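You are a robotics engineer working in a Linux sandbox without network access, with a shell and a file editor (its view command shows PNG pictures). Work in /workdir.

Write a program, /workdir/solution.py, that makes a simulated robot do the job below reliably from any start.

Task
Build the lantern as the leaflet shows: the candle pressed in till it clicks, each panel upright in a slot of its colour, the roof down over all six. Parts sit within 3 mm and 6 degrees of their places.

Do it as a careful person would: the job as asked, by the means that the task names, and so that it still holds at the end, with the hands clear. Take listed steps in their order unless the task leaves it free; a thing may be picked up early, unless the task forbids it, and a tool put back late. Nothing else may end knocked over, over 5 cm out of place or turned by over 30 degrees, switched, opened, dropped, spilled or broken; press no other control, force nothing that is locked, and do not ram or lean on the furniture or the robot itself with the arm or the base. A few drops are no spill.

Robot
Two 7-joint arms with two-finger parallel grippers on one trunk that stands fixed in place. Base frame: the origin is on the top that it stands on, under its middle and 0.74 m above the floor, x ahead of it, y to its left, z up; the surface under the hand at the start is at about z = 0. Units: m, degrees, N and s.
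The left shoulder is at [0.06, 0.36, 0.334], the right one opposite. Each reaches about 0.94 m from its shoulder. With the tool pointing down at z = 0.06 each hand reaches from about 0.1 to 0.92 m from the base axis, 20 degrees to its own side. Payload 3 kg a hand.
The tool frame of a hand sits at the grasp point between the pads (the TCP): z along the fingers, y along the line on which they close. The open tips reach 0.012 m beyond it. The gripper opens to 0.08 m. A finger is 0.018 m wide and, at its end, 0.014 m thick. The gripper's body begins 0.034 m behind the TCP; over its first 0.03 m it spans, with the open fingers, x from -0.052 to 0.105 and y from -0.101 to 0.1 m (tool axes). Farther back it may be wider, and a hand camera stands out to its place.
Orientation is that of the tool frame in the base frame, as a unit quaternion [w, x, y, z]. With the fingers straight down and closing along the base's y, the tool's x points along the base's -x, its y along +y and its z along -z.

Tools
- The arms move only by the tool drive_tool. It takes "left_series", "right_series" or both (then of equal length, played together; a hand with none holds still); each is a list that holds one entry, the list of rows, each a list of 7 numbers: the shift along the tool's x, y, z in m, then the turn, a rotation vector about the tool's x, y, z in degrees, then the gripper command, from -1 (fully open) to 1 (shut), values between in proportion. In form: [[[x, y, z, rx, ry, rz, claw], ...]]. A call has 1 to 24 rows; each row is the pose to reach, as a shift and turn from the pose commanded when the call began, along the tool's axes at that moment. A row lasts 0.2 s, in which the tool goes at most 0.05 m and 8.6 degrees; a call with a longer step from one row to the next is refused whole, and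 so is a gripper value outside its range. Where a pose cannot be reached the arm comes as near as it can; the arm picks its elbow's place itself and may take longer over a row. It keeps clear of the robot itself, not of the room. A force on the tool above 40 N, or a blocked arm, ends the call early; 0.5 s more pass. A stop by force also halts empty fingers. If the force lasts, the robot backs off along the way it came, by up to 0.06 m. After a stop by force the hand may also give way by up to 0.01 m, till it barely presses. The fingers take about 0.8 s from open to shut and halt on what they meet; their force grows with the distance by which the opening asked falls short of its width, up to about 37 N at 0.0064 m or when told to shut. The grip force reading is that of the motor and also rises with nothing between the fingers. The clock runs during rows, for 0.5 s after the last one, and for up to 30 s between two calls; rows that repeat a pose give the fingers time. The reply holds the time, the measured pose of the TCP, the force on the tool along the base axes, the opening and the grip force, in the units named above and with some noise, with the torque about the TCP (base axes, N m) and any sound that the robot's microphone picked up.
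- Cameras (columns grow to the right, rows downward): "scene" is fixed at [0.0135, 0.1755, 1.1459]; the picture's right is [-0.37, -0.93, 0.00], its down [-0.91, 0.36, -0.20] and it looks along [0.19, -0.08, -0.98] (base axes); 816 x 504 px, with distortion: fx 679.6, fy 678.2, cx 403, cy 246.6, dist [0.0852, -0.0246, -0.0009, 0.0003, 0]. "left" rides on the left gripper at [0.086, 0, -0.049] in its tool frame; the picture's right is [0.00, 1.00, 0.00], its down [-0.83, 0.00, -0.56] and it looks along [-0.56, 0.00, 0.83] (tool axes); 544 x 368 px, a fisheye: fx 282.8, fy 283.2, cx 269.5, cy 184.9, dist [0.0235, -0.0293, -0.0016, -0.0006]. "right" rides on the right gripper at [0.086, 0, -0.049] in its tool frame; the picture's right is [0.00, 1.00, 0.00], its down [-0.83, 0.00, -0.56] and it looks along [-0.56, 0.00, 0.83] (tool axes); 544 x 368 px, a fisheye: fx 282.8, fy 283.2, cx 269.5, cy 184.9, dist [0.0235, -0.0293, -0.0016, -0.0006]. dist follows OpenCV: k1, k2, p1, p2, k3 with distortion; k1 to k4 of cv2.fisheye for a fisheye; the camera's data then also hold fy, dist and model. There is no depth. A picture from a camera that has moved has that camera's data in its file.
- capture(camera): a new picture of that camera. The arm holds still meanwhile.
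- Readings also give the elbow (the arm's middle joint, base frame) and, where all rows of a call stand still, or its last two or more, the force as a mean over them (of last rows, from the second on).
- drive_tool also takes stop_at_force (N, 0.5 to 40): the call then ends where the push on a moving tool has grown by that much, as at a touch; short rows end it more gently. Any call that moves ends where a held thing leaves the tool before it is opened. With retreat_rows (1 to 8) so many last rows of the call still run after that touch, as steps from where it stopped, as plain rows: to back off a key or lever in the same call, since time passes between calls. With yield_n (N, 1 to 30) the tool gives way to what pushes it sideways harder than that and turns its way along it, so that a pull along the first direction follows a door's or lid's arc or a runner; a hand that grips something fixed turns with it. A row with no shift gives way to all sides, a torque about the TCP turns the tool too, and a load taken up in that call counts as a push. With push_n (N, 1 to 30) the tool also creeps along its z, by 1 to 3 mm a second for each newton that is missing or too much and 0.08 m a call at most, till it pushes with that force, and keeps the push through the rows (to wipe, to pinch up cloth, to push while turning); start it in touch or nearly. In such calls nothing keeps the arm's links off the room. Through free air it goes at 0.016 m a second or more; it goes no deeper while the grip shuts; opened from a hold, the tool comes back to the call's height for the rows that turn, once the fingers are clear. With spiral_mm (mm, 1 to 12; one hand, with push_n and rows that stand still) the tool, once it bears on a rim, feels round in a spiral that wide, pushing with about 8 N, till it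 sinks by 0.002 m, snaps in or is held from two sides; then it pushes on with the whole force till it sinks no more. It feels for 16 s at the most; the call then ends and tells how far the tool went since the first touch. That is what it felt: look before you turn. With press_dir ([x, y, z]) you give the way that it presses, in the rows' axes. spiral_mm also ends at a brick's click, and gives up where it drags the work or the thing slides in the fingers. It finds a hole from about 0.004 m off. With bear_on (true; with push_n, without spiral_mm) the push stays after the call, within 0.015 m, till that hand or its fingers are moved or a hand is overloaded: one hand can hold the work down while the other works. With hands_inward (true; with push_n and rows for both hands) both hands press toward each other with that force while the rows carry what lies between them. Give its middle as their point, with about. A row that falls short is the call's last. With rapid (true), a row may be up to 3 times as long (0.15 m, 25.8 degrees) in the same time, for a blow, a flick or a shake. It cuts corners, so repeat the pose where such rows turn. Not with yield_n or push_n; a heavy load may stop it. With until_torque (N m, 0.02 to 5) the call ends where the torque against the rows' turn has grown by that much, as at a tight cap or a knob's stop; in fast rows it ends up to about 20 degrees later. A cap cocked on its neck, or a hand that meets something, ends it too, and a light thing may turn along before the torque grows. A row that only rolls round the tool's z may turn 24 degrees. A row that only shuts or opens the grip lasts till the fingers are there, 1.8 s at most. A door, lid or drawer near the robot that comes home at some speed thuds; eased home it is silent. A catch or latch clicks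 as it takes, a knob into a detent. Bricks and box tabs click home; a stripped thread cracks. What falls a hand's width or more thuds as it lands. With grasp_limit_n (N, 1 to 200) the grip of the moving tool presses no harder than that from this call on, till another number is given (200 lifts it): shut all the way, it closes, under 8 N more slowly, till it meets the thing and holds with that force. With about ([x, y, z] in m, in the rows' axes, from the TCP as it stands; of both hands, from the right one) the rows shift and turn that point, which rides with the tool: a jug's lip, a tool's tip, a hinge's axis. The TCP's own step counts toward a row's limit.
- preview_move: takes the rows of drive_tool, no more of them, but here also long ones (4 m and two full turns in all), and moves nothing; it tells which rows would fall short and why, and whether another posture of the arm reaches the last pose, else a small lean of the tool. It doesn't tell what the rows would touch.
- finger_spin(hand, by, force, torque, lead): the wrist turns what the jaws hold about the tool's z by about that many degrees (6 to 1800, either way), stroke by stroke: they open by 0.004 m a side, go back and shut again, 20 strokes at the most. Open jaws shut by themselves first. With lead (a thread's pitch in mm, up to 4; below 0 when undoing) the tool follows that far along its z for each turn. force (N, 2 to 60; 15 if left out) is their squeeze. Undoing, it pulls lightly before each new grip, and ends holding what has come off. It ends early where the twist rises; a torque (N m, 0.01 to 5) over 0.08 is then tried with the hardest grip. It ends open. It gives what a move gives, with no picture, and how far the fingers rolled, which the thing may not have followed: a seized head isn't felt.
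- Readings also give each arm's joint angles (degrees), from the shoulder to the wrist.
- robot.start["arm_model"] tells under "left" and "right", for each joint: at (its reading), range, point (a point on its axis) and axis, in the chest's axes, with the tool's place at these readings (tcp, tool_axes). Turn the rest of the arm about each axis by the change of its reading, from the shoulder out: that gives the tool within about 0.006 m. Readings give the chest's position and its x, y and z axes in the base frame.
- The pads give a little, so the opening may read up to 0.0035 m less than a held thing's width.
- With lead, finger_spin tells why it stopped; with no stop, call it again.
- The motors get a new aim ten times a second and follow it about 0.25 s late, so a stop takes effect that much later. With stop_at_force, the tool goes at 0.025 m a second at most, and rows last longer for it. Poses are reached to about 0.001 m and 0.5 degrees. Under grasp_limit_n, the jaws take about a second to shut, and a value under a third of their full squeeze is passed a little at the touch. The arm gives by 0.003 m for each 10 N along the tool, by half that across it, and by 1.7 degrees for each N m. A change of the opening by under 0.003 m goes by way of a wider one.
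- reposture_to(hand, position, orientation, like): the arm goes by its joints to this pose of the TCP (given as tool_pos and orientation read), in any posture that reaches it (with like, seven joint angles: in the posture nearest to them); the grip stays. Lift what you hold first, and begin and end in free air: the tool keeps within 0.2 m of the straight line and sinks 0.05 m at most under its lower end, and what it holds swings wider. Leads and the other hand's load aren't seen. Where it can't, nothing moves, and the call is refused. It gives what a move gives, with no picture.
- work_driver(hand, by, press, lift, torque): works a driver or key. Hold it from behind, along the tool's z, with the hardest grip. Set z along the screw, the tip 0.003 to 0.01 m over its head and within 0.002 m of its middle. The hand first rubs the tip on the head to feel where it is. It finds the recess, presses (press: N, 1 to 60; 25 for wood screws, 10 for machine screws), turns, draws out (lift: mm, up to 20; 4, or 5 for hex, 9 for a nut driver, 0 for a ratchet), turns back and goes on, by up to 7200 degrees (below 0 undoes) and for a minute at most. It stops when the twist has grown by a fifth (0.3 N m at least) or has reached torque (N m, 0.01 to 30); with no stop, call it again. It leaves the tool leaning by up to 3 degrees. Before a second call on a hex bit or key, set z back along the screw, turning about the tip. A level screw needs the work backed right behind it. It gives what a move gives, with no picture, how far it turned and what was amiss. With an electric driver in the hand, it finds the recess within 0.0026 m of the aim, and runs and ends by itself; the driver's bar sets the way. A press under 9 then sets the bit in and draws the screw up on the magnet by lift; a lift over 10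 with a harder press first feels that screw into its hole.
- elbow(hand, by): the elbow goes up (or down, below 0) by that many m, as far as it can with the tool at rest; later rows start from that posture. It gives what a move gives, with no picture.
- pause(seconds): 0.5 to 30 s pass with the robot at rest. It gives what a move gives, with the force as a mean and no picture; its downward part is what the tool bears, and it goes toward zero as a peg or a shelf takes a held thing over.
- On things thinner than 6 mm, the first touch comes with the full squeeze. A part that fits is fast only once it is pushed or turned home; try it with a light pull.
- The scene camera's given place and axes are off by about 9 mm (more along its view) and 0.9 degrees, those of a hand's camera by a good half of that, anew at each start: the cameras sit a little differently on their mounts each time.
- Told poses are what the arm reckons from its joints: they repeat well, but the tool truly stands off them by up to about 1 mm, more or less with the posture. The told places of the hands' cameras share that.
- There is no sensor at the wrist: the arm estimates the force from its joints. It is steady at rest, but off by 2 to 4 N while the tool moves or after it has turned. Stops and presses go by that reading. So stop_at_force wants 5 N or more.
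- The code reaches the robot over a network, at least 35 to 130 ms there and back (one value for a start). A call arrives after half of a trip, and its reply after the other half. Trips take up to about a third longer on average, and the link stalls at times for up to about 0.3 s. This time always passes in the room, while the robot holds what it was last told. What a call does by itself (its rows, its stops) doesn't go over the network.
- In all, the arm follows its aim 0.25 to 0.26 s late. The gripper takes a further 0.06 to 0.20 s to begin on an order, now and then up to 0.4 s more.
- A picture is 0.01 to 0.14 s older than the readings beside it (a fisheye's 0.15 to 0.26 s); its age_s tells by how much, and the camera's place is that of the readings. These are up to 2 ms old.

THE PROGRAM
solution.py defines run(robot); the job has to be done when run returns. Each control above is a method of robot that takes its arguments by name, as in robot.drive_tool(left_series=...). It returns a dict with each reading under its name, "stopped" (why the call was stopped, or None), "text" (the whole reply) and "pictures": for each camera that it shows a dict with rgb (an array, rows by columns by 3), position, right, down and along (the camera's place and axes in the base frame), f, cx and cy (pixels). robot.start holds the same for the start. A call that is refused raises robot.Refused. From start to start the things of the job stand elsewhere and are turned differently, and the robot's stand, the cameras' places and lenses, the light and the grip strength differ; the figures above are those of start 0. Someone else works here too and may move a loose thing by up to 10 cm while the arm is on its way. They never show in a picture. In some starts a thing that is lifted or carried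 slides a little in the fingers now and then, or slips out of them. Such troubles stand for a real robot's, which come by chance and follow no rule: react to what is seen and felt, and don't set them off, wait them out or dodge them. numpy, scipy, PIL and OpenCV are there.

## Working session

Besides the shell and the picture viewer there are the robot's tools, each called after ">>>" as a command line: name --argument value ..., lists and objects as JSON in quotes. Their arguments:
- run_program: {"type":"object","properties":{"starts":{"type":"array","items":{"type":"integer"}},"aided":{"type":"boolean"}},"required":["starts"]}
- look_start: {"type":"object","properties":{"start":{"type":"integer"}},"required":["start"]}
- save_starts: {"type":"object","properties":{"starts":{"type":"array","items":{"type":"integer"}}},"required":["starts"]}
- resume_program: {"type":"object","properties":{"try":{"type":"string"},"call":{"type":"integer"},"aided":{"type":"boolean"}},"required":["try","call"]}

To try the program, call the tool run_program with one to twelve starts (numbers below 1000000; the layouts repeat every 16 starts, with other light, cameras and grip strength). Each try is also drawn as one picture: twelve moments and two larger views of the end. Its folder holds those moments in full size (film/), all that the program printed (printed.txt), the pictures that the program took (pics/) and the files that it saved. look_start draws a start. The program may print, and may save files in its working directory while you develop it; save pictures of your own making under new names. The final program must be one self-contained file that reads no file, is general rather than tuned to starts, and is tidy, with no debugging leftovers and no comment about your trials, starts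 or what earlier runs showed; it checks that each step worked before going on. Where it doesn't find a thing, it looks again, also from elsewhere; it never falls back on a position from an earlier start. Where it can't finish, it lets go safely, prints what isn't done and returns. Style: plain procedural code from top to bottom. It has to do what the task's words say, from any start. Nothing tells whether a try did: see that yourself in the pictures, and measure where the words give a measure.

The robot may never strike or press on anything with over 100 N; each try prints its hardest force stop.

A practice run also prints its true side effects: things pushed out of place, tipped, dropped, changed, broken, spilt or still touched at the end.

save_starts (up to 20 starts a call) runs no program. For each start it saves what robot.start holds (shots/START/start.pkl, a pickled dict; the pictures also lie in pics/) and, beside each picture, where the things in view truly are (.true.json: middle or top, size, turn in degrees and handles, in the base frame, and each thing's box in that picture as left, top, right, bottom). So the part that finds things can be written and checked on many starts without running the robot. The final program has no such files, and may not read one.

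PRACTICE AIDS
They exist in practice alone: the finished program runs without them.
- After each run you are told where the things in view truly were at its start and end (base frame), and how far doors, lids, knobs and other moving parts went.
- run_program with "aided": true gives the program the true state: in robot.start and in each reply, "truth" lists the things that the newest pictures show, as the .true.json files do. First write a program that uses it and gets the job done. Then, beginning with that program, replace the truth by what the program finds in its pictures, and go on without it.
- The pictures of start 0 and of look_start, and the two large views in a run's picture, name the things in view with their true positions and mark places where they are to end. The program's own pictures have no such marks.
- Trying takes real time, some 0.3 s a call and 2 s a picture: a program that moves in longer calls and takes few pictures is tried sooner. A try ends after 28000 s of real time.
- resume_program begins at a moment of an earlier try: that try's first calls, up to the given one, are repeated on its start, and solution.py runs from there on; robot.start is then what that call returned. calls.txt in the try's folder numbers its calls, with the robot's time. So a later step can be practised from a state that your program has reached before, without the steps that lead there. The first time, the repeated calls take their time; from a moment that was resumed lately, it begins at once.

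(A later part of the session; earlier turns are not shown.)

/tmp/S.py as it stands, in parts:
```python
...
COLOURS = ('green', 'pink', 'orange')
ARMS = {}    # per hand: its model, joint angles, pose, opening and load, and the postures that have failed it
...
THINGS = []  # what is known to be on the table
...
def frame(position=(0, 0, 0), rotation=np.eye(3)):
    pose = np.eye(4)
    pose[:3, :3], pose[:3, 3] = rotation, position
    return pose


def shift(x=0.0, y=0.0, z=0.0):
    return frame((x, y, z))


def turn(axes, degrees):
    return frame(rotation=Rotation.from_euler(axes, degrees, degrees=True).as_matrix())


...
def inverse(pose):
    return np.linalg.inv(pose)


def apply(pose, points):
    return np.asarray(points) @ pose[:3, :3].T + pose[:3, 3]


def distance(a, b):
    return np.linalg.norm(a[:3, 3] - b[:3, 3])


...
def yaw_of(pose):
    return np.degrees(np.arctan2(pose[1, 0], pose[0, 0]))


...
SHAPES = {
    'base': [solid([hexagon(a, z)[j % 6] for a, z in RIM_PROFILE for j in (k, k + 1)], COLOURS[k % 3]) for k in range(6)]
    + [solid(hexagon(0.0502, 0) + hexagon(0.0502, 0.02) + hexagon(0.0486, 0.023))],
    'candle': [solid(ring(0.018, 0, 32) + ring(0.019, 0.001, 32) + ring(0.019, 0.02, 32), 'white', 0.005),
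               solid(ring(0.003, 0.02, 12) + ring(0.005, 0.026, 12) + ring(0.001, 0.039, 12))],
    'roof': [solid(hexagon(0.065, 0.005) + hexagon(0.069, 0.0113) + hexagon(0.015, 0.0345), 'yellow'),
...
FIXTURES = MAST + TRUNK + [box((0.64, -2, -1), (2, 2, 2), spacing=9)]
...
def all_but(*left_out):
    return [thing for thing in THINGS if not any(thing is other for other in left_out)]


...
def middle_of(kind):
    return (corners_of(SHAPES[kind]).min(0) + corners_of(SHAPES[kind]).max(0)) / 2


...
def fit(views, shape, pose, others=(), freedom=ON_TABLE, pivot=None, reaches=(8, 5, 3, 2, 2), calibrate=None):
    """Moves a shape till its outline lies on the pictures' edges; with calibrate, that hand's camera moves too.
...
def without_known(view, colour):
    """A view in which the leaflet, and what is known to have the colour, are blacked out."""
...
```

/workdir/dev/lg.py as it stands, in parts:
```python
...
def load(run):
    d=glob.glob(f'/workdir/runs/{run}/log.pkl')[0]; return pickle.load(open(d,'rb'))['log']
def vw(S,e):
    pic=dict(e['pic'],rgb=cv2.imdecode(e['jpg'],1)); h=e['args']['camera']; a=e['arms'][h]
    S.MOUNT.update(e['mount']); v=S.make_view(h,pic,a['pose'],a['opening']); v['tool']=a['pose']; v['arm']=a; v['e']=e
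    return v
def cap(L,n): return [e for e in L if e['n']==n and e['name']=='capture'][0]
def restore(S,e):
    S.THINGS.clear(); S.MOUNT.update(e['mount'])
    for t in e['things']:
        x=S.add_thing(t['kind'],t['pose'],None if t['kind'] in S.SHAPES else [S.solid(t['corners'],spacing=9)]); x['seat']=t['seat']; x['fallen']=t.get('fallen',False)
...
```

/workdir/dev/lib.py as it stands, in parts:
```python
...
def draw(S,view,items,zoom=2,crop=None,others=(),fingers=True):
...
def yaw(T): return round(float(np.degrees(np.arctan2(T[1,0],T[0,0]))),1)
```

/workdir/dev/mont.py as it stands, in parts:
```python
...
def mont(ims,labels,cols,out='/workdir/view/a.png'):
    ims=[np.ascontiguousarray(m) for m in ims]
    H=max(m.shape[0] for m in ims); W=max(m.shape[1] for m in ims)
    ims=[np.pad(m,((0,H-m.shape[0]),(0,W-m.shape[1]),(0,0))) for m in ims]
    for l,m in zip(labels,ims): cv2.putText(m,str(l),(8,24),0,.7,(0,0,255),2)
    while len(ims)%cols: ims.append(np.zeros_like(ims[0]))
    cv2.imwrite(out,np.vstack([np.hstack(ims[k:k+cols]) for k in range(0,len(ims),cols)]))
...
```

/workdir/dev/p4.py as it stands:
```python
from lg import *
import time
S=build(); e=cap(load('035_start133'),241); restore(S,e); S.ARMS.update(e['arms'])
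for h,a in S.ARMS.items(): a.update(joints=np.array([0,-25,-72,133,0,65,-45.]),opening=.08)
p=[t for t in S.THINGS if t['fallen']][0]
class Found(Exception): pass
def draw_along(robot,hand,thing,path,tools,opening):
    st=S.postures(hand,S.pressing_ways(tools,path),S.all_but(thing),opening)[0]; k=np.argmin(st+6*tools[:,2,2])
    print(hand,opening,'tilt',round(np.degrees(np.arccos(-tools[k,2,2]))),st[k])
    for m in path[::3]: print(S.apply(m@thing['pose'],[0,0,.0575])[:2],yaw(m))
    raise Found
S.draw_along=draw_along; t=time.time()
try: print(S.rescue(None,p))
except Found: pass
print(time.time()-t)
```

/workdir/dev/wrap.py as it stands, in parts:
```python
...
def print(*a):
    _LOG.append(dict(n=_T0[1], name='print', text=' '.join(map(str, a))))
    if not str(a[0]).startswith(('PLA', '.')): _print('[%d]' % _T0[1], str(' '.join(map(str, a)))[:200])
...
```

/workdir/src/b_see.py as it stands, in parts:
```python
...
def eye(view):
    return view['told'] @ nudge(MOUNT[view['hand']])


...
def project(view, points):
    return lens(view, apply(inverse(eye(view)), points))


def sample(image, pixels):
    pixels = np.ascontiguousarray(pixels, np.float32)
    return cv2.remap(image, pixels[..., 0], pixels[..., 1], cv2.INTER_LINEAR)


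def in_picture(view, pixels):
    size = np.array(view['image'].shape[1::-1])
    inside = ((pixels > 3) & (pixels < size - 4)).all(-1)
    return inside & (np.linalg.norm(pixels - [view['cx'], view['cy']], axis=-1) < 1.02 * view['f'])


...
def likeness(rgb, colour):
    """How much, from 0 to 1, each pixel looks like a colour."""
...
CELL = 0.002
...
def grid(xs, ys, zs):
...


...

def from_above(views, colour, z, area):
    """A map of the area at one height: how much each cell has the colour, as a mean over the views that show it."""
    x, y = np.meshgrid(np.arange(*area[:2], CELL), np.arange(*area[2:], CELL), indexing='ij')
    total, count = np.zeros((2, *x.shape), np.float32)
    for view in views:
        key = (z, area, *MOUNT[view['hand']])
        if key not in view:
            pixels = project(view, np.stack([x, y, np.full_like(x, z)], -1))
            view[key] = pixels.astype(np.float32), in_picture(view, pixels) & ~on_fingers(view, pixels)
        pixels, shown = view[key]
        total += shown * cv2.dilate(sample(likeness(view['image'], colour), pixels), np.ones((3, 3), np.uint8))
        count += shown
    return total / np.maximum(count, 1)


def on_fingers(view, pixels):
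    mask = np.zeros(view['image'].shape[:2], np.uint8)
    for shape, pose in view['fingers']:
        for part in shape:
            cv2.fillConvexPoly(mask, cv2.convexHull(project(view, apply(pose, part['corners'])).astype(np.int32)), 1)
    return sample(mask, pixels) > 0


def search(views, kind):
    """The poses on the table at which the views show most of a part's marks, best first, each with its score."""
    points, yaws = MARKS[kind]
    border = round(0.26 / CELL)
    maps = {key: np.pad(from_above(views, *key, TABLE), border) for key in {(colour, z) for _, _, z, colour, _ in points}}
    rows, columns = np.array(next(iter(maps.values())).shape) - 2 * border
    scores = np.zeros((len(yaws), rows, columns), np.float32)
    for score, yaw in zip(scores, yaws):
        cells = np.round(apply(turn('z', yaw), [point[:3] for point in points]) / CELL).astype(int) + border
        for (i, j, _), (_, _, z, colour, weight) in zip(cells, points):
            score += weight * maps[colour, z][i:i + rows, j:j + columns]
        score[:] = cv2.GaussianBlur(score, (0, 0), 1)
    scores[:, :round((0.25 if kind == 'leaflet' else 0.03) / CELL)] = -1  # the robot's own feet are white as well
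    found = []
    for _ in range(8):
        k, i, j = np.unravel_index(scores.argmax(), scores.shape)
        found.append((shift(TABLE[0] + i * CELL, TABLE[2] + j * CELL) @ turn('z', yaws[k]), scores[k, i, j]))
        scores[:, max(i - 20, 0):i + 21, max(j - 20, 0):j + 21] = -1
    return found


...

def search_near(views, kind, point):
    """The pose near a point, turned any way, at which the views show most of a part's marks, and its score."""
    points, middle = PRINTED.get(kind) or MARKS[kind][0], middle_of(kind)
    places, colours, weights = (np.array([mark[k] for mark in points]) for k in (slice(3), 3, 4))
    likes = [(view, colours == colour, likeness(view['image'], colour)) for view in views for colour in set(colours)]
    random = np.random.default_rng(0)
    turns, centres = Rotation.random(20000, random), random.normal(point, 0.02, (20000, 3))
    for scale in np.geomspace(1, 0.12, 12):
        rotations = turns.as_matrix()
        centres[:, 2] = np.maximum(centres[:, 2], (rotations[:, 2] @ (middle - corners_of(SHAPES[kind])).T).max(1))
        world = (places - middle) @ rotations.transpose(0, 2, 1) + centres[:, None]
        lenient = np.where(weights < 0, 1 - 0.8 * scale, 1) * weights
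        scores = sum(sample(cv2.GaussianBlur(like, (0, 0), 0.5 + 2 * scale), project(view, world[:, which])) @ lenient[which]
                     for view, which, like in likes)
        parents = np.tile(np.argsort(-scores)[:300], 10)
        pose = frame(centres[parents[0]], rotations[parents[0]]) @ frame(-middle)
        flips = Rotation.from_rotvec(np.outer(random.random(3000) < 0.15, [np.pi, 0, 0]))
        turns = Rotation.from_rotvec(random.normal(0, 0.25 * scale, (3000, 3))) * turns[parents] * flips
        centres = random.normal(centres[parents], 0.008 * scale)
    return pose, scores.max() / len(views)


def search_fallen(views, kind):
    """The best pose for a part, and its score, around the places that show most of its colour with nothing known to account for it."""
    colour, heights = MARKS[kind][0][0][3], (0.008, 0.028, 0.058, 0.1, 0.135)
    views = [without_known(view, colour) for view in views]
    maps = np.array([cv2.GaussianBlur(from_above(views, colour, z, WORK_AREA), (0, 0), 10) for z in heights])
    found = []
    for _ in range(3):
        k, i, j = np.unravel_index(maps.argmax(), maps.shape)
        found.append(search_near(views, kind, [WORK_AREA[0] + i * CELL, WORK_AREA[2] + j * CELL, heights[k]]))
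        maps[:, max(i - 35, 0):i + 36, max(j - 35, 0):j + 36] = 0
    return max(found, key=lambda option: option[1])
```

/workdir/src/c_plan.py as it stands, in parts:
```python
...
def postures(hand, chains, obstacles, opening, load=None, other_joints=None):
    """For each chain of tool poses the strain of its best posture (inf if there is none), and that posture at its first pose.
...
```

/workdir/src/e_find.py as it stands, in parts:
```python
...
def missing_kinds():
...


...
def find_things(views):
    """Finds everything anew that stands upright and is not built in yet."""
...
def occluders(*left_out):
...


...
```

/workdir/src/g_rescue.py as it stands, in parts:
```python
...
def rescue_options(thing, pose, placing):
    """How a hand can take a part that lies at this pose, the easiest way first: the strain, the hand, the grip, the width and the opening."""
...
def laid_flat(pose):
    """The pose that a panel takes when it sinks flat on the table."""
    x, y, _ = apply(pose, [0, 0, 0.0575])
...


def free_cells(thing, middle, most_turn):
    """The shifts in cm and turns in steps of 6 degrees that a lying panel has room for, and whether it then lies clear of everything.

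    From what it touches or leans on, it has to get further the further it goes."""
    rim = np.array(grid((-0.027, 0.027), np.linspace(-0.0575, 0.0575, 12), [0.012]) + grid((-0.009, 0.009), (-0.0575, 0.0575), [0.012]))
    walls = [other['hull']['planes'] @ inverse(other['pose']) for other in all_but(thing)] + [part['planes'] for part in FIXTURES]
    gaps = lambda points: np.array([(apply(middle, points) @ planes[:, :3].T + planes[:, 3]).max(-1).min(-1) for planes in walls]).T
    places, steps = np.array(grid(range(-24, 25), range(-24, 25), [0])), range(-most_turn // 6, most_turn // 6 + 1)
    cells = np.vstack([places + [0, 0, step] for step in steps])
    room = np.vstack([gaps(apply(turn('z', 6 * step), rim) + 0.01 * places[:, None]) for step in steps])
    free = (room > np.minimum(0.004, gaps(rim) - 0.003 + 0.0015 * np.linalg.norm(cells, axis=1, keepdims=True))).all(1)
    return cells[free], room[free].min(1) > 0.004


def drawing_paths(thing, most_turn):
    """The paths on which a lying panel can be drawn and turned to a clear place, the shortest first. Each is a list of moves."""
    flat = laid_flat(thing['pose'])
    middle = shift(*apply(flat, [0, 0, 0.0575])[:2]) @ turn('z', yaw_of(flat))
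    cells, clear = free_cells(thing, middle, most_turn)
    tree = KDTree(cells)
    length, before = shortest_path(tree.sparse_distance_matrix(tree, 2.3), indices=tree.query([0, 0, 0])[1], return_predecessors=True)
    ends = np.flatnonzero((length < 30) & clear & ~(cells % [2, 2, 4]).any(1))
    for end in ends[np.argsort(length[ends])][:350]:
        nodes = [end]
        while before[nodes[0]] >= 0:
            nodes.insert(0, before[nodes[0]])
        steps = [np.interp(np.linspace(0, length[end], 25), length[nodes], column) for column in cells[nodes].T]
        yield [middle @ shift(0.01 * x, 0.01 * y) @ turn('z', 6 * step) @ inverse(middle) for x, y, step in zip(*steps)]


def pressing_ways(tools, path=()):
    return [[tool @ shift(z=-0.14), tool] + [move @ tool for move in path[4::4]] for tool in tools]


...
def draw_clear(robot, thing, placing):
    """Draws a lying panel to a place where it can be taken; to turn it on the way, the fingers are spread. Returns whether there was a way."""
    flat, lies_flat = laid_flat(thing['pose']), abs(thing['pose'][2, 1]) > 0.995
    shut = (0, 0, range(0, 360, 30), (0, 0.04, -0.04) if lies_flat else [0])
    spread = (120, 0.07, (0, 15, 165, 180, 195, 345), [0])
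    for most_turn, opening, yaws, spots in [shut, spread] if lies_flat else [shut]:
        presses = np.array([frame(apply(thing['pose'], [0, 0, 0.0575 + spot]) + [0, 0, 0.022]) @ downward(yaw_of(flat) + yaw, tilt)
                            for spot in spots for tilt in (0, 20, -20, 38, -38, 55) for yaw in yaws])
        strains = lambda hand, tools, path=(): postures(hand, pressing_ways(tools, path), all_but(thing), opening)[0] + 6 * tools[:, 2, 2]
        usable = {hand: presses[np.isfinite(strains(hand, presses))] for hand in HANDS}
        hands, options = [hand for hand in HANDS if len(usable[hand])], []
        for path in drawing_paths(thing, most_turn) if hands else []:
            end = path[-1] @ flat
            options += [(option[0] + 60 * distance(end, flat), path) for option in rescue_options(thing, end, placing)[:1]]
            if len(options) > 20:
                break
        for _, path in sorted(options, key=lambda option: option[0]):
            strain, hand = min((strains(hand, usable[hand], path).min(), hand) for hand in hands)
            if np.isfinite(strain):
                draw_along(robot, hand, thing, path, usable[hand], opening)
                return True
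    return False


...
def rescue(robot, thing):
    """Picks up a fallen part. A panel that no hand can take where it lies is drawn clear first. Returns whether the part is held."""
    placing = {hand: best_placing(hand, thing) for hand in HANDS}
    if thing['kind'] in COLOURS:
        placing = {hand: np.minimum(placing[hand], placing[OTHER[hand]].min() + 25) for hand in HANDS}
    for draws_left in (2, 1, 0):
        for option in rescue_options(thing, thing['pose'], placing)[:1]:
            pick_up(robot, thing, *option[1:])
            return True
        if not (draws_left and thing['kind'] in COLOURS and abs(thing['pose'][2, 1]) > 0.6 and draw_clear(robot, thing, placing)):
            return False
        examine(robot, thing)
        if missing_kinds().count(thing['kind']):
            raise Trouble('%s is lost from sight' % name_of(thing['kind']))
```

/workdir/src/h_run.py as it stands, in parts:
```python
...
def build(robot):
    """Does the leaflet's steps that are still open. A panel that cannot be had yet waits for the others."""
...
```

View /workdir/view/a.png

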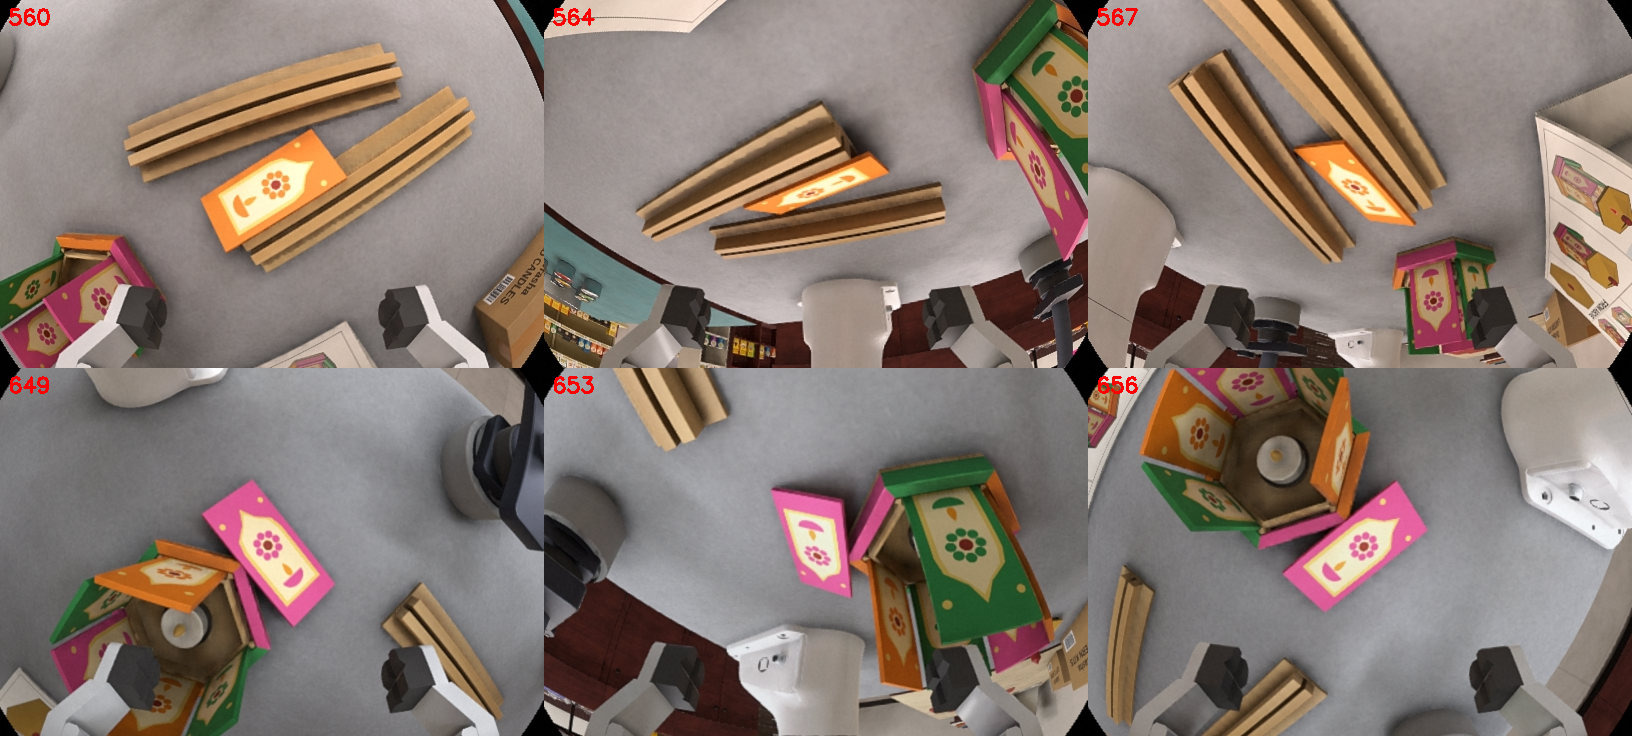

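```bash
cd /workdir; cp src/b_see.py /tmp/b_old.py; python - <<'EOF'
p='src/g_rescue.py'; s=open(p).read()
a=s.index('def free_cells'); b=s.index('def pressing_ways')
new='''def free_cells(thing, middle, most_turn):
    """The shifts in cm and turns in steps of 6 degrees that a lying panel has room for, and whether it then lies clear of everything.

    It may slide along what it touches or leans on, but not further into it."""
    face = np.array(grid(np.linspace(-0.027, 0.027, 4), np.linspace(-0.0575, 0.0575, 9), [0.012]))
    walls = [other['hull']['planes'] @ inverse(other['pose']) for other in all_but(thing)] + [part['planes'] for part in FIXTURES]
    overlaps = lambda points: np.array([(0.005 - (apply(middle, points) @ planes[:, :3].T + planes[:, 3]).max(-1)).clip(0).sum(-1)
                                        for planes in walls]).T
    places, steps = np.array(grid(range(-22, 23), range(-22, 23), [0])), range(-most_turn // 6, most_turn // 6 + 1)
    cells = np.vstack([places + [0, 0, step] for step in steps])
    overlap = np.vstack([overlaps(apply(turn('z', 6 * step), face) + 0.01 * places[:, None]) for step in steps])
    free = (overlap < 1.1 * overlaps(face) + 0.002).all(1) & (np.linalg.norm(cells, axis=1) < 23)
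    return cells[free], overlap[free].max(1) < 0.001


def drawing_paths(thing, most_turn):
    """The paths on which a lying panel can be drawn and turned to a clear place, the shortest first. Each is a list of moves."""
    flat = laid_flat(thing['pose'])
    middle = shift(*apply(flat, [0, 0, 0.0575])[:2]) @ turn('z', yaw_of(flat))
    cells, clear = free_cells(thing, middle, most_turn)
    tree = KDTree(cells)
    steps = tree.sparse_distance_matrix(tree, 1.8 if most_turn else 2.3, output_type='coo_matrix').tocsr()
    length, before = shortest_path(steps, indices=tree.query([0, 0, 0])[1], return_predecessors=True)
    ends = np.flatnonzero((length < 30) & clear & ~(cells % [2, 2, 4]).any(1))
    for end in ends[np.argsort(length[ends])][:250]:
        nodes = [end]
        while before[nodes[0]] >= 0:
            nodes.insert(0, before[nodes[0]])
        path = [np.interp(np.linspace(0, length[end], 25), length[nodes], column) for column in cells[nodes].T]
        yield [middle @ shift(0.01 * x, 0.01 * y) @ turn('z', 6 * step) @ inverse(middle) for x, y, step in zip(*path)]


'''
s=s[:a]+new+s[b:]
open(p,'w').write(s)
p='src/b_see.py'; s=open(p).read()
a=s.index('def from_above'); b=s.index('def search(')
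new='''def from_above(views, colour, z, area):
    """A map of the area at one height: how much each cell has the colour, as a mean over the views that show it."""
    x, y = np.meshgrid(*(np.arange(low + 1.5 * CELL, high, 4 * CELL) for low, high in (area[:2], area[2:])), indexing='ij')
    total, count = 0, 0
    for view in views:
        pixels = cv2.resize(project(view, np.stack([x, y, np.full_like(x, z)], -1)).astype(np.float32), None, fx=4, fy=4)
        shown = sample(open_part(view), pixels).astype(np.float32)
        total += shown * cv2.dilate(sample(likeness(view['image'], colour), pixels), np.ones((3, 3), np.uint8))
        count += shown
    return total / np.maximum(count, 1)


def open_part(view):
    """A mask of the part of a picture that is not at its rim nor taken up by the fingers."""
    if 'open' not in view:
        view['open'] = in_picture(view, np.indices(view['image'].shape[1::-1]).T).astype(np.uint8, order='C')
        for shape, pose in view['fingers']:
            for part in shape:
                cv2.fillConvexPoly(view['open'], cv2.convexHull(project(view, apply(pose, part['corners'])).astype(np.int32)), 0)
    return view['open']


'''
s=s[:a]+new+s[b:]
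open(p,'w').write(s)
EOF
cd dev; cat > p5.py <<'EOF'
# old against new survey on logged pictures
from lg import *
import time,resource
S=build()
if sys.argv[1]=='old':
    src=open('/tmp/b_old.py').read(); exec(src[src.index('def from_above'):src.index('def search(')],S.__dict__)
res={}
for run,a,b in [('036_start136',0,30),('036_start137',0,30),('036_start138',0,30),('036_start141',0,30),('036_start139',240,275),('039_start23',116,166),('039_start30',92,145)]:
    L=load(run); caps=[e for e in L if e['name']=='capture' and a<=e['n']<=b and e['arms'][e['args']['camera']]['pose'][2,3]>.33]
    restore(S,caps[-1]); S.ARMS.update(caps[-1]['arms']); S.THINGS[:]=[t for t in S.THINGS if t['kind']!='unknown']
    vs=[vw(S,e) for e in caps]; t=time.time(); S.find_things(vs)
    out=[(x['kind'],x['pose']) for x in S.THINGS]
    for kind in S.missing_kinds(): p,sc=S.search_fallen(vs,kind); out.append((kind+' fallen %.2f'%sc,S.frame(S.apply(p,S.middle_of(kind)))))
    res[run]=out; print(run,len(vs),'%.1f s'%(time.time()-t),resource.getrusage(0).ru_maxrss//1024,'MB',flush=True)
pickle.dump(res,open('/tmp/p5_%s.pkl'%sys.argv[1],'wb'))
if sys.argv[1]=='new':
    old=pickle.load(open('/tmp/p5_old.pkl','rb'))
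    for run in res: print(run,len(old[run]),len(res[run]),[(k,round(min(S.distance(p,q) for j,q in old[run] if j[:4]==k[:4])*1e3)) for k,p in res[run]],[k for k,p in old[run] if 'fallen' in k])
EOF
export OMP_NUM_THREADS=1 OPENBLAS_NUM_THREADS=1
cat > p6.py <<'EOF'
from lg import *
import time,resource
S=build()
class Found(Exception): pass
def draw_along(robot,hand,thing,path,tools,opening):
    st=S.postures(hand,S.pressing_ways(tools,path),S.all_but(thing),opening)[0]; k=np.argmin(st+6*tools[:,2,2])
    print('  draw',hand,opening,'tilt',round(np.degrees(np.arccos(min(1,-tools[k,2,2])))),st[k],[(*S.apply(m@thing['pose'],[0,0,.0575])[:2].round(3).tolist(),round(yaw(m))) for m in path[::6]])
    raise Found
def pick_up(robot,thing,hand,grip,w,o): print('  pick',hand,grip[:3,3],w); raise Found
S.draw_along=draw_along; S.pick_up=pick_up
dp=S.drawing_paths; ro=S.rescue_options; info={}
def paths(t,m):
    r=list(dp(t,m)); print('  paths',m,len(r)); return r
def opts(*a):
    r=ro(*a); info['good']=info.get('good',0)+bool(r); return r
S.drawing_paths=paths; S.rescue_options=opts
def case(run,n):
    L=load(run); e=cap(L,n); restore(S,e); S.ARMS.update(e['arms'])
    f=[x for x in L if x['n']==n and x['name']=='fit']
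    p=[t for t in S.THINGS if t['fallen']][0]
    if f: p['pose']=f[-1]['pose']
    return p
if __name__=='__main__':
  for c in sys.argv[1:]:
    run,n=c.split(':'); p=case(run,int(n)); info.clear(); t=time.time(); print(c,p['kind'],S.apply(p['pose'],[0,0,.0575]),'z row',p['pose'][2,:3])
    try: print('  ',S.rescue(None,p))
    except Found: pass
    print('  ',info,'%.0f s'%(time.time()-t),resource.getrusage(0).ru_maxrss//1024,'MB',flush=True)
EOF
(python p5.py old; python p5.py new) > /tmp/a0.txt 2>&1 & python p6.py 039_start16:142 039_start16:567 039_start23:351 039_start30:158; python p4.py; wait; cat /tmp/a0.txt
```

```text
039_start16:142 orange [0.345 0.257 0.015] z row [ 0.458 -0.889  0.   ]
   False
   {'good': 0} 1 s 204 MB
039_start16:567 orange [0.344 0.257 0.014] z row [-0.439  0.898 -0.001]
  paths 0 47
  draw left 0 tilt 0 6.3511001023294735 [(0.344, 0.257, 0), (0.379, 0.208, 0), (0.414, 0.256, 0), (0.431, 0.32, 0), (0.459, 0.382, 0)]
   {'good': 14} 8 s 289 MB
039_start23:351 pink [ 0.179 -0.143  0.015] z row [0.474 0.88  0.002]
  paths 0 57
   False
   {'good': 19} 6 s 289 MB
039_start30:158 orange [0.193 0.004 0.002] z row [ 0.  1. -0.]
  paths 0 53
  paths 120 250
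   False
   {'good': 25} 26 s 358 MB
right 0.07 tilt 20 3.7885761313827575
[ 0.412 -0.105] 0.0
[ 0.412 -0.105] 4.1
[ 0.412 -0.105] 8.2
[ 0.411 -0.104] 12.2
[ 0.407 -0.101] 14.5
[ 0.402 -0.098] 16.9
[ 0.398 -0.094] 19.3
[ 0.394 -0.091] 21.6
[ 0.389 -0.087] 24.0
22.612170696258545
036_start136 6 3.2 s 331 MB
036_start137 6 2.9 s 389 MB
036_start138 6 3.2 s 403 MB
036_start141 6 3.0 s 411 MB
036_start139 6 2.9 s 420 MB
039_start23 12 11.7 s 735 MB
039_start30 12 12.2 s 767 MB
036_start136 6 2.0 s 228 MB
036_start137 6 2.0 s 244 MB
036_start138 6 2.0 s 246 MB
036_start141 6 2.0 s 249 MB
036_start139 6 2.0 s 249 MB
039_start23 12 9.5 s 350 MB
039_start30 12 9.1 s 384 MB
036_start136 14 14 [('leaflet', 0), ('base', 0), ('roof', 0), ('holder', 0), ('holder', 0), ('candle', 0), ('green', 0), ('green', 0), ('pink', 0), ('pink', 0), ('orange', 0), ('orange', 0), ('carton', 0), ('carton', 0)] []
036_start137 14 14 [('leaflet', 0), ('base', 0), ('roof', 0), ('holder', 0), ('holder', 0), ('candle', 0), ('green', 0), ('green', 0), ('pink', 0), ('pink', 0), ('orange', 0), ('orange', 0), ('carton', 0), ('carton', 0)] []
036_start138 14 14 [('leaflet', 0), ('base', 0), ('roof', 0), ('holder', 0), ('holder', 0), ('candle', 0), ('green', 0), ('green', 0), ('pink', 0), ('pink', 0), ('orange', 0), ('orange', 0), ('carton', 0), ('carton', 0)] []
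036_start141 14 14 [('leaflet', 0), ('base', 0), ('roof', 0), ('holder', 0), ('holder', 0), ('candle', 0), ('green', 0), ('green', 0), ('pink', 2), ('pink', 0), ('orange', 0), ('orange', 0), ('carton', 0), ('carton', 0)] []
036_start139 14 14 [('candle', 0), ('green', 0), ('green', 0), ('pink', 0), ('pink', 0), ('orange', 0), ('orange', 0), ('leaflet', 0), ('base', 0), ('roof', 0), ('holder', 0), ('holder', 0), ('carton', 0), ('carton', 0)] []
039_start23 14 14 [('candle', 2), ('orange', 2), ('leaflet', 0), ('base', 2), ('roof', 0), ('holder', 0), ('holder', 0), ('green', 0), ('green', 0), ('pink', 0), ('orange', 0), ('carton', 0), ('carton', 0), ('pink fallen 0.23', 0)] ['pink fallen 0.23']
039_start30 14 14 [('candle', 0), ('leaflet', 0), ('base', 0), ('roof', 0), ('holder', 0), ('holder', 0), ('green', 0), ('green', 0), ('pink', 0), ('pink', 0), ('orange', 0), ('carton', 0), ('carton', 0), ('orange fallen 0.57', 0)] ['orange fallen 0.57']
```

```bash
cd /workdir; python - <<'EOF'
p='src/g_rescue.py'; s=open(p).read()
a=s.index('def free_cells'); b=s.index('def drawing_paths')
new='''def free_cells(thing, middle, most_turn):
    """The shifts in cm and turns in steps of 6 degrees that a lying panel has room for, and whether it then lies clear of everything.

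    It may slide along what it touches or leans on, but no part of it further into that."""
    face = np.array(grid(np.linspace(-0.027, 0.027, 4), np.linspace(-0.0575, 0.0575, 9), [0.012]))
    walls = [other['hull']['planes'] @ inverse(other['pose']) for other in all_but(thing)] + [part['planes'] for part in FIXTURES]
    gaps = lambda points: np.stack([(apply(middle, points) @ planes[:, :3].T + planes[:, 3]).max(-1) for planes in walls], -1)
    least = np.minimum(gaps(face), gaps(face).min(0).clip(0, 0.006)) - 0.003
    places, cells, clear = np.array(grid(range(-22, 23), range(-22, 23), [0])), [], []
    for step in range(-most_turn // 6, most_turn // 6 + 1):
        room = gaps(apply(turn('z', 6 * step), face) + 0.01 * places[:, None])
        free = (room > least).all((1, 2))
        cells.append(places[free] + [0, 0, step])
        clear.append(room[free].min((1, 2)) > 0.004)
    return np.vstack(cells), np.concatenate(clear)


'''
s=s[:a]+new+s[b:]
s=s.replace("""            end = path[-1] @ flat
            options += [(option[0] + 60 * distance(end, flat), path) for option in rescue_options(thing, end, placing)[:1]]
""","""            length = sum(distance(a @ flat, b @ flat) for a, b in zip(path, path[1:]))
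            options += [(option[0] + 60 * length, path) for option in rescue_options(thing, path[-1] @ flat, placing)[:1]]
""")
s=s.replace("""        for _, path in sorted(options, key=lambda option: option[0]):
            strain, hand""","""        for path in [path[:count] for count in (25, 13) for _, path in sorted(options, key=lambda option: option[0])]:
            strain, hand""")
s=s.replace("for draws_left in (2, 1, 0):","for draws_left in (3, 2, 1, 0):")
open(p,'w').write(s)
EOF
cd dev; export OMP_NUM_THREADS=1 OPENBLAS_NUM_THREADS=1; python p6.py 039_start16:309 039_start16:567 039_start23:351 > /tmp/a0.txt & python p6.py 039_start30:158 039_start30:264; python p4.py; wait; cat /tmp/a0.txt
```

```text
039_start30:158 orange [0.193 0.004 0.002] z row [ 0.  1. -0.]
  paths 0 53
  draw left 0 tilt 0 5.39783793959204 [(0.193, 0.004, 0), (0.173, 0.019, 0), (0.157, 0.039, 0)]
   {'good': 4} 7 s 360 MB
039_start30:264 orange [ 0.312 -0.015  0.003] z row [-0.051 -0.999  0.011]
  pick left [-0.    -0.011  0.045] 0.054
   {'good': 1} 1 s 360 MB
right 0.07 tilt 20 3.7885761313827575
[ 0.412 -0.105] 0.0
[ 0.412 -0.105] 4.1
[ 0.412 -0.105] 8.2
[ 0.411 -0.104] 12.2
[ 0.407 -0.101] 14.5
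[ 0.402 -0.098] 16.9
[ 0.398 -0.094] 19.3
[ 0.394 -0.091] 21.6
[ 0.389 -0.087] 24.0
23.1545729637146
039_start16:309 orange [0.344 0.257 0.015] z row [ 0.44  -0.898 -0.001]
  paths 0 1
   False
   {'good': 0} 1 s 289 MB
039_start16:567 orange [0.344 0.257 0.014] z row [-0.439  0.898 -0.001]
  paths 0 1
   False
   {'good': 0} 1 s 291 MB
039_start23:351 pink [ 0.179 -0.143  0.015] z row [0.474 0.88  0.002]
  paths 0 58
  draw left 0 tilt 20 9.621321209943149 [(0.179, -0.143, 0), (0.164, -0.137, 0), (0.148, -0.137, 0)]
   {'good': 20} 7 s 291 MB
```

```bash
cd /workdir/dev; python - <<'EOF'
from lg import *
S=build(); L=load('039_start23'); caps=[e['n'] for e in L if e['name']=='capture']; k=caps.index(176)
restore(S,cap(L,176)); f=[x for x in L if x['n']==176 and x['name']=='fit'][-1]
vs=[vw(S,cap(L,n)) for n in caps[k-2:k+1]]
out=[draw(S,v,[(S.SHAPES['pink'],f['pose'])],zoom=1) for v in vs]
S.THINGS[:]=[t for t in S.THINGS if not t['fallen']]
true=[x for x in L if x['n']==351 and x['name']=='fit'][-1]['pose']
print(S.fit(vs,S.SHAPES['pink'],true,S.occluders(),S.FREE,reaches=(6,4,3,2,2)))
for t in S.THINGS: print(t['kind'],t['pose'][:3,3],t['seat'] is not None)
out+=[np.clip(S.without_known(v,'pink')['image'][:,:,::-1],0,255).astype(np.uint8) for v in vs]
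mont(out,caps[k-2:k+1]*2,3)
EOF
```

```text
(array([[ 0.763, -0.591, -0.26 ,  0.188],
       [-0.202,  0.165, -0.965, -0.093],
       [ 0.614,  0.79 ,  0.006,  0.03 ],
       [ 0.   ,  0.   ,  0.   ,  1.   ]]), array([0.271, 0.305, 0.347]))
candle [ 0.267 -0.175  0.006] True
orange [ 0.318 -0.161  0.006] True
leaflet [ 0.498 -0.158  0.   ] False
base [ 0.267 -0.175 -0.   ] False
roof [ 0.416 -0.585 -0.   ] False
holder [ 0.191  0.107 -0.   ] False
holder [0.369 0.128 0.   ] False
green [0.192 0.108 0.006] False
green [0.368 0.214 0.006] False
pink [0.368 0.128 0.006] False
orange [0.371 0.042 0.006] False
carton [0. 0. 0.] False
carton [0. 0. 0.] False
```

View /workdir/view/a.png

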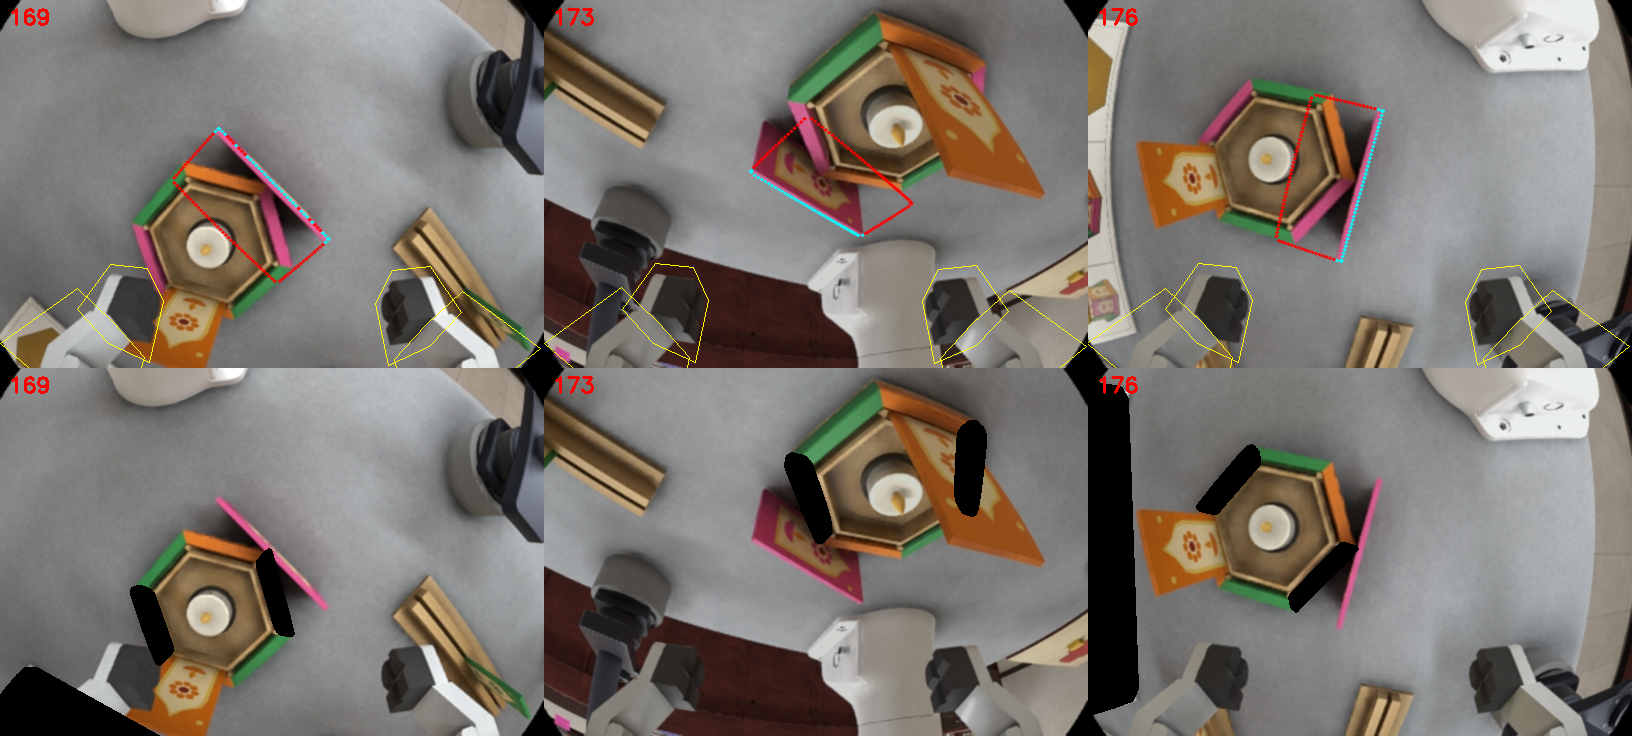

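```bash
cd /workdir; cp src/b_see.py /tmp/b_old.py; python - <<'EOF'
p='src/b_see.py'; s=open(p).read()
old=s[s.index("        lenient = np.where(weights < 0"):s.index("        parents = np.tile(")]
new='''        scores = 0
        for view, which, like in likes:
            rays = centres - eye(view)[:3, 3]
            facing = np.abs((rays * rotations[:, :, 1]).sum(1)) / np.linalg.norm(rays, axis=1)
            edge_on = (1 - facing / 0.35).clip(0) * (kind in COLOURS)  # seen so, a panel shows its colour all over
            shown = sample(cv2.GaussianBlur(like, (0, 0), 0.5 + 2 * scale), project(view, world[:, which]))
            scores += (shown @ weights[which].clip(0) * (1 - 0.3 * edge_on)
                       + shown @ weights[which].clip(None, 0) * (1 - edge_on) * (1 - 0.8 * scale))
'''
s=s.replace(old,new); open(p,'w').write(s)
EOF
cd dev; cat > p7.py <<'EOF'
from lg import *
import time
S=build()
if sys.argv[1]=='old':
    src=open('/tmp/b_old.py').read(); exec(src[src.index('def search_near'):src.index('def search_fallen')],S.__dict__)
seen=[]
for d in sorted(glob.glob('/workdir/runs/0[23]*/log.pkl')):
    run=d.split('/')[-2]
    if os.path.getsize(d)<1e5: continue
    L=load(run); caps=[e['n'] for e in L if e['name']=='capture']
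    for f in [x for x in L if x['name']=='fit' and len(x['shares'])==3 and x['kind'] and x['kind'][0] in S.COLOURS]:
        kind=f['kind'][0]; mid=S.apply(f['pose'],[0,0,.0575])
        if any(k==kind and np.linalg.norm(m-mid)<.006 for k,m in seen): continue
        seen.append((kind,mid)); k=caps.index(f['n']); restore(S,cap(L,f['n']))
        fl=[t for t in S.THINGS if t['fallen'] and t['kind']==kind]
        if fl: S.THINGS[:]=S.all_but(min(fl,key=lambda t:S.distance(t['pose'],f['pose'])))
        vs=[vw(S,cap(L,n)) for n in caps[k-2:k+1]]
        pose,score=S.search_fallen(vs,kind); pose,sh=S.fit(vs,S.SHAPES[kind],pose,S.occluders(),S.FREE,reaches=(6,4,3,2,2))
        print(run,f['n'],kind,S.apply(pose,[0,0,.0575]),'n_z %.2f'%abs(pose[2,1]),'score %.2f'%score,sh.round(2),flush=True)
EOF
export OMP_NUM_THREADS=1 OPENBLAS_NUM_THREADS=1; timeout 400 python p7.py old > /tmp/a0.txt 2>&1 & timeout 400 python p7.py new > /tmp/a1.txt 2>&1; wait; paste -d'|' /tmp/a0.txt <(cut -d' ' -f4- /tmp/a1.txt)
```

```text
020_start11 191 green [0.4   0.4   0.029] n_z 0.00 score 0.49 [0.75 0.62 0.7 ]|[0.4   0.4   0.029] n_z 0.00 score 0.57 [0.75 0.61 0.7 ]
020_start12 161 green [0.427 0.315 0.027] n_z 0.00 score 0.50 [0.78 0.78 0.86]|[0.427 0.315 0.027] n_z 0.00 score 0.67 [0.78 0.77 0.86]
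020_start14 192 orange [ 0.295 -0.206  0.002] n_z 1.00 score 0.98 [1.   0.99 0.95]|[ 0.295 -0.207  0.002] n_z 1.00 score 0.98 [1.   0.99 0.95]
020_start14 214 orange [ 0.372 -0.208  0.002] n_z 1.00 score 0.63 [0.8  0.95 0.97]|[ 0.372 -0.207  0.004] n_z 1.00 score 0.63 [1.   0.89 0.78]
020_start2 43 green [0.282 0.253 0.062] n_z 0.01 score 0.52 [0.86 0.88 0.88]|[0.282 0.253 0.062] n_z 0.01 score 0.68 [0.86 0.86 0.88]
020_start2 133 orange [0.207 0.282 0.002] n_z 1.00 score 0.75 [1.   0.92 0.59]|[0.207 0.282 0.003] n_z 1.00 score 0.75 [1.   0.89 0.6 ]
020_start2 157 orange [0.201 0.26  0.002] n_z 1.00 score 0.90 [1.   0.93 1.  ]|[0.201 0.259 0.003] n_z 1.00 score 0.90 [1.   0.84 0.99]
020_start6 243 green [0.464 0.006 0.019] n_z 0.95 score 0.71 [0.59 0.95 0.96]|[0.464 0.006 0.019] n_z 0.95 score 0.70 [0.58 0.94 0.92]
020_start7 102 orange [ 0.28  -0.027  0.004] n_z 1.00 score 0.99 [0.97 0.86 0.84]|[ 0.281 -0.028  0.003] n_z 1.00 score 0.99 [1.   0.94 0.99]
020_start7 125 orange [ 0.296 -0.046  0.002] n_z 1.00 score 0.95 [1.   0.86 0.86]|[ 0.296 -0.046  0.002] n_z 1.00 score 0.95 [1.   0.89 0.81]
022_start102 43 orange [0.219 0.196 0.061] n_z 0.01 score 0.43 [0.93 0.74 0.59]|[0.219 0.196 0.064] n_z 0.00 score 0.67 [0.98 1.   0.68]
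023_start101 27 pink [ 0.234 -0.19   0.069] n_z 0.10 score 0.40 [0.59 0.89 0.4 ]|[ 0.24  -0.187  0.068] n_z 0.00 score 0.51 [0.68 0.88 0.87]
023_start101 75 pink [ 0.218 -0.182  0.059] n_z 0.20 score 0.23 [0.05 0.04 0.31]|[ 0.242 -0.194  0.063] n_z 0.02 score 0.35 [0.75 0.39 0.13]
023_start101 101 pink [ 0.241 -0.196  0.064] n_z 0.00 score 0.37 [0.85 0.65 0.78]|[ 0.241 -0.196  0.064] n_z 0.01 score 0.51 [0.69 0.67 0.62]
023_start101 126 pink [ 0.235 -0.196  0.062] n_z 0.06 score 0.25 [0.49 0.34 0.47]|[ 0.239 -0.196  0.064] n_z 0.04 score 0.37 [0.44 0.55 0.41]
023_start101 196 pink [ 0.282 -0.196  0.064] n_z 0.00 score 0.49 [0.64 0.78 0.76]|[ 0.282 -0.196  0.064] n_z 0.00 score 0.51 [0.65 0.77 0.76]
023_start101 244 pink [ 0.319 -0.174  0.064] n_z 0.00 score 0.46 [0.76 0.78 0.7 ]|[ 0.32  -0.174  0.063] n_z 0.02 score 0.53 [0.74 0.74 0.7 ]
028_start112 83 green [0.251 0.287 0.063] n_z 0.00 score 0.53 [0.87 0.91 0.74]|[0.251 0.287 0.063] n_z 0.00 score 0.68 [0.88 0.92 0.76]
028_start114 92 pink [0.275 0.166 0.062] n_z 0.02 score 0.43 [0.57 0.91 1.  ]|[0.277 0.166 0.062] n_z 0.00 score 0.59 [0.8 0.9 1. ]
028_start114 102 orange [0.284 0.338 0.061] n_z 0.01 score 0.54 [0.77 0.99 0.77]|[0.283 0.338 0.062] n_z 0.04 score 0.73 [0.36 0.8  0.55]
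028_start116 84 green [0.267 0.298 0.062] n_z 0.00 score 0.54 [0.97 0.89 0.86]|[0.271 0.297 0.062] n_z 0.08 score 0.70 [0.68 0.45 0.78]
036_start141 273 green [0.511 0.066 0.002] n_z 1.00 score 1.00 [1. 1. 1.]|[0.511 0.066 0.002] n_z 1.00 score 1.00 [1. 1. 1.]
038_start133 27 orange [ 0.394 -0.085  0.003] n_z 1.00 score 0.99 [0.99 0.96 0.85]|[ 0.394 -0.085  0.003] n_z 1.00 score 0.99 [0.99 0.96 0.85]
039_start16 142 orange [0.345 0.257 0.015] n_z 0.89 score 0.71 [0.93 0.67 0.95]|[0.345 0.257 0.015] n_z 0.89 score 0.71 [0.92 0.67 0.95]
039_start21 173 pink [0.365 0.174 0.034] n_z 0.00 score 0.37 [0.75 0.95 0.62]|[0.365 0.174 0.034] n_z 0.00 score 0.48 [0.74 0.95 0.62]
039_start23 176 pink [ 0.216 -0.161  0.05 ] n_z 0.99 score 0.35 [0.3  0.36 0.39]|[ 0.192 -0.155  0.028] n_z 0.00 score 0.64 [0.69 0.92 1.  ]
039_start23 351 pink [ 0.179 -0.143  0.015] n_z 0.88 score 0.96 [0.86 0.77 0.82]|[ 0.179 -0.143  0.015] n_z 0.88 score 0.96 [0.84 0.77 0.81]
039_start26 311 green [0.378 0.279 0.025] n_z 1.00 score 1.00 [1.   0.98 1.  ]|[0.378 0.279 0.025] n_z 1.00 score 1.00 [1.   0.97 1.  ]
039_start28 143 orange [ 0.355 -0.053  0.015] n_z 0.98 score 0.97 [0.78 0.74 0.97]|[ 0.355 -0.053  0.015] n_z 0.98 score 0.97 [0.77 0.75 0.97]
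039_start30 158 orange [0.193 0.004 0.002] n_z 1.00 score 0.95 [0.91 0.89 0.84]|[0.193 0.004 0.002] n_z 1.00 score 0.95 [0.91 0.9  0.84]
039_start30 264 orange [ 0.312 -0.015  0.003] n_z 1.00 score 0.98 [1.   0.71 0.97]|[ 0.312 -0.015  0.002] n_z 1.00 score 0.98 [1.   0.69 0.98]
039_start30 383 orange [ 0.302 -0.019  0.002] n_z 1.00 score 0.98 [0.97 0.94 0.97]|[ 0.302 -0.019  0.002] n_z 1.00 score 0.98 [0.97 0.95 0.97]
039_start30 516 orange [ 0.302 -0.046  0.016] n_z 0.97 score 0.93 [0.96 0.83 0.86]|[ 0.302 -0.046  0.016] n_z 0.97 score 0.93 [0.95 0.82 0.86]
039_start30 645 orange [ 0.249 -0.005  0.005] n_z 1.00 score 0.85 [0.83 0.64 0.74]|[ 0.249 -0.005  0.005] n_z 1.00 score 0.85 [0.82 0.63 0.74]
039_start30 681 orange [ 0.33  -0.015  0.002] n_z 1.00 score 0.99 [0.97 0.95 0.71]|[ 0.33  -0.015  0.002] n_z 1.00 score 0.99 [0.97 0.95 0.72]
039_start30 792 orange [0.268 0.003 0.016] n_z 0.95 score 0.91 [0.88 0.87 0.93]|[0.268 0.003 0.016] n_z 0.95 score 0.91 [0.88 0.87 0.93]
039_start30 801 orange [0.197 0.014 0.003] n_z 1.00 score 0.83 [0.83 0.75 0.73]|[0.197 0.014 0.003] n_z 1.00 score 0.83 [0.72 0.81 0.8 ]
039_start30 847 orange [ 0.341 -0.03   0.002] n_z 1.00 score 0.99 [0.95 0.97 0.86]|[ 0.341 -0.03   0.002] n_z 1.00 score 0.99 [0.95 0.96 0.86]
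039_start31 247 orange [ 0.338 -0.19   0.031] n_z 0.94 score 0.94 [0.89 0.51 0.91]|[ 0.338 -0.19   0.031] n_z 0.94 score 0.94 [0.9  0.48 0.9 ]
```

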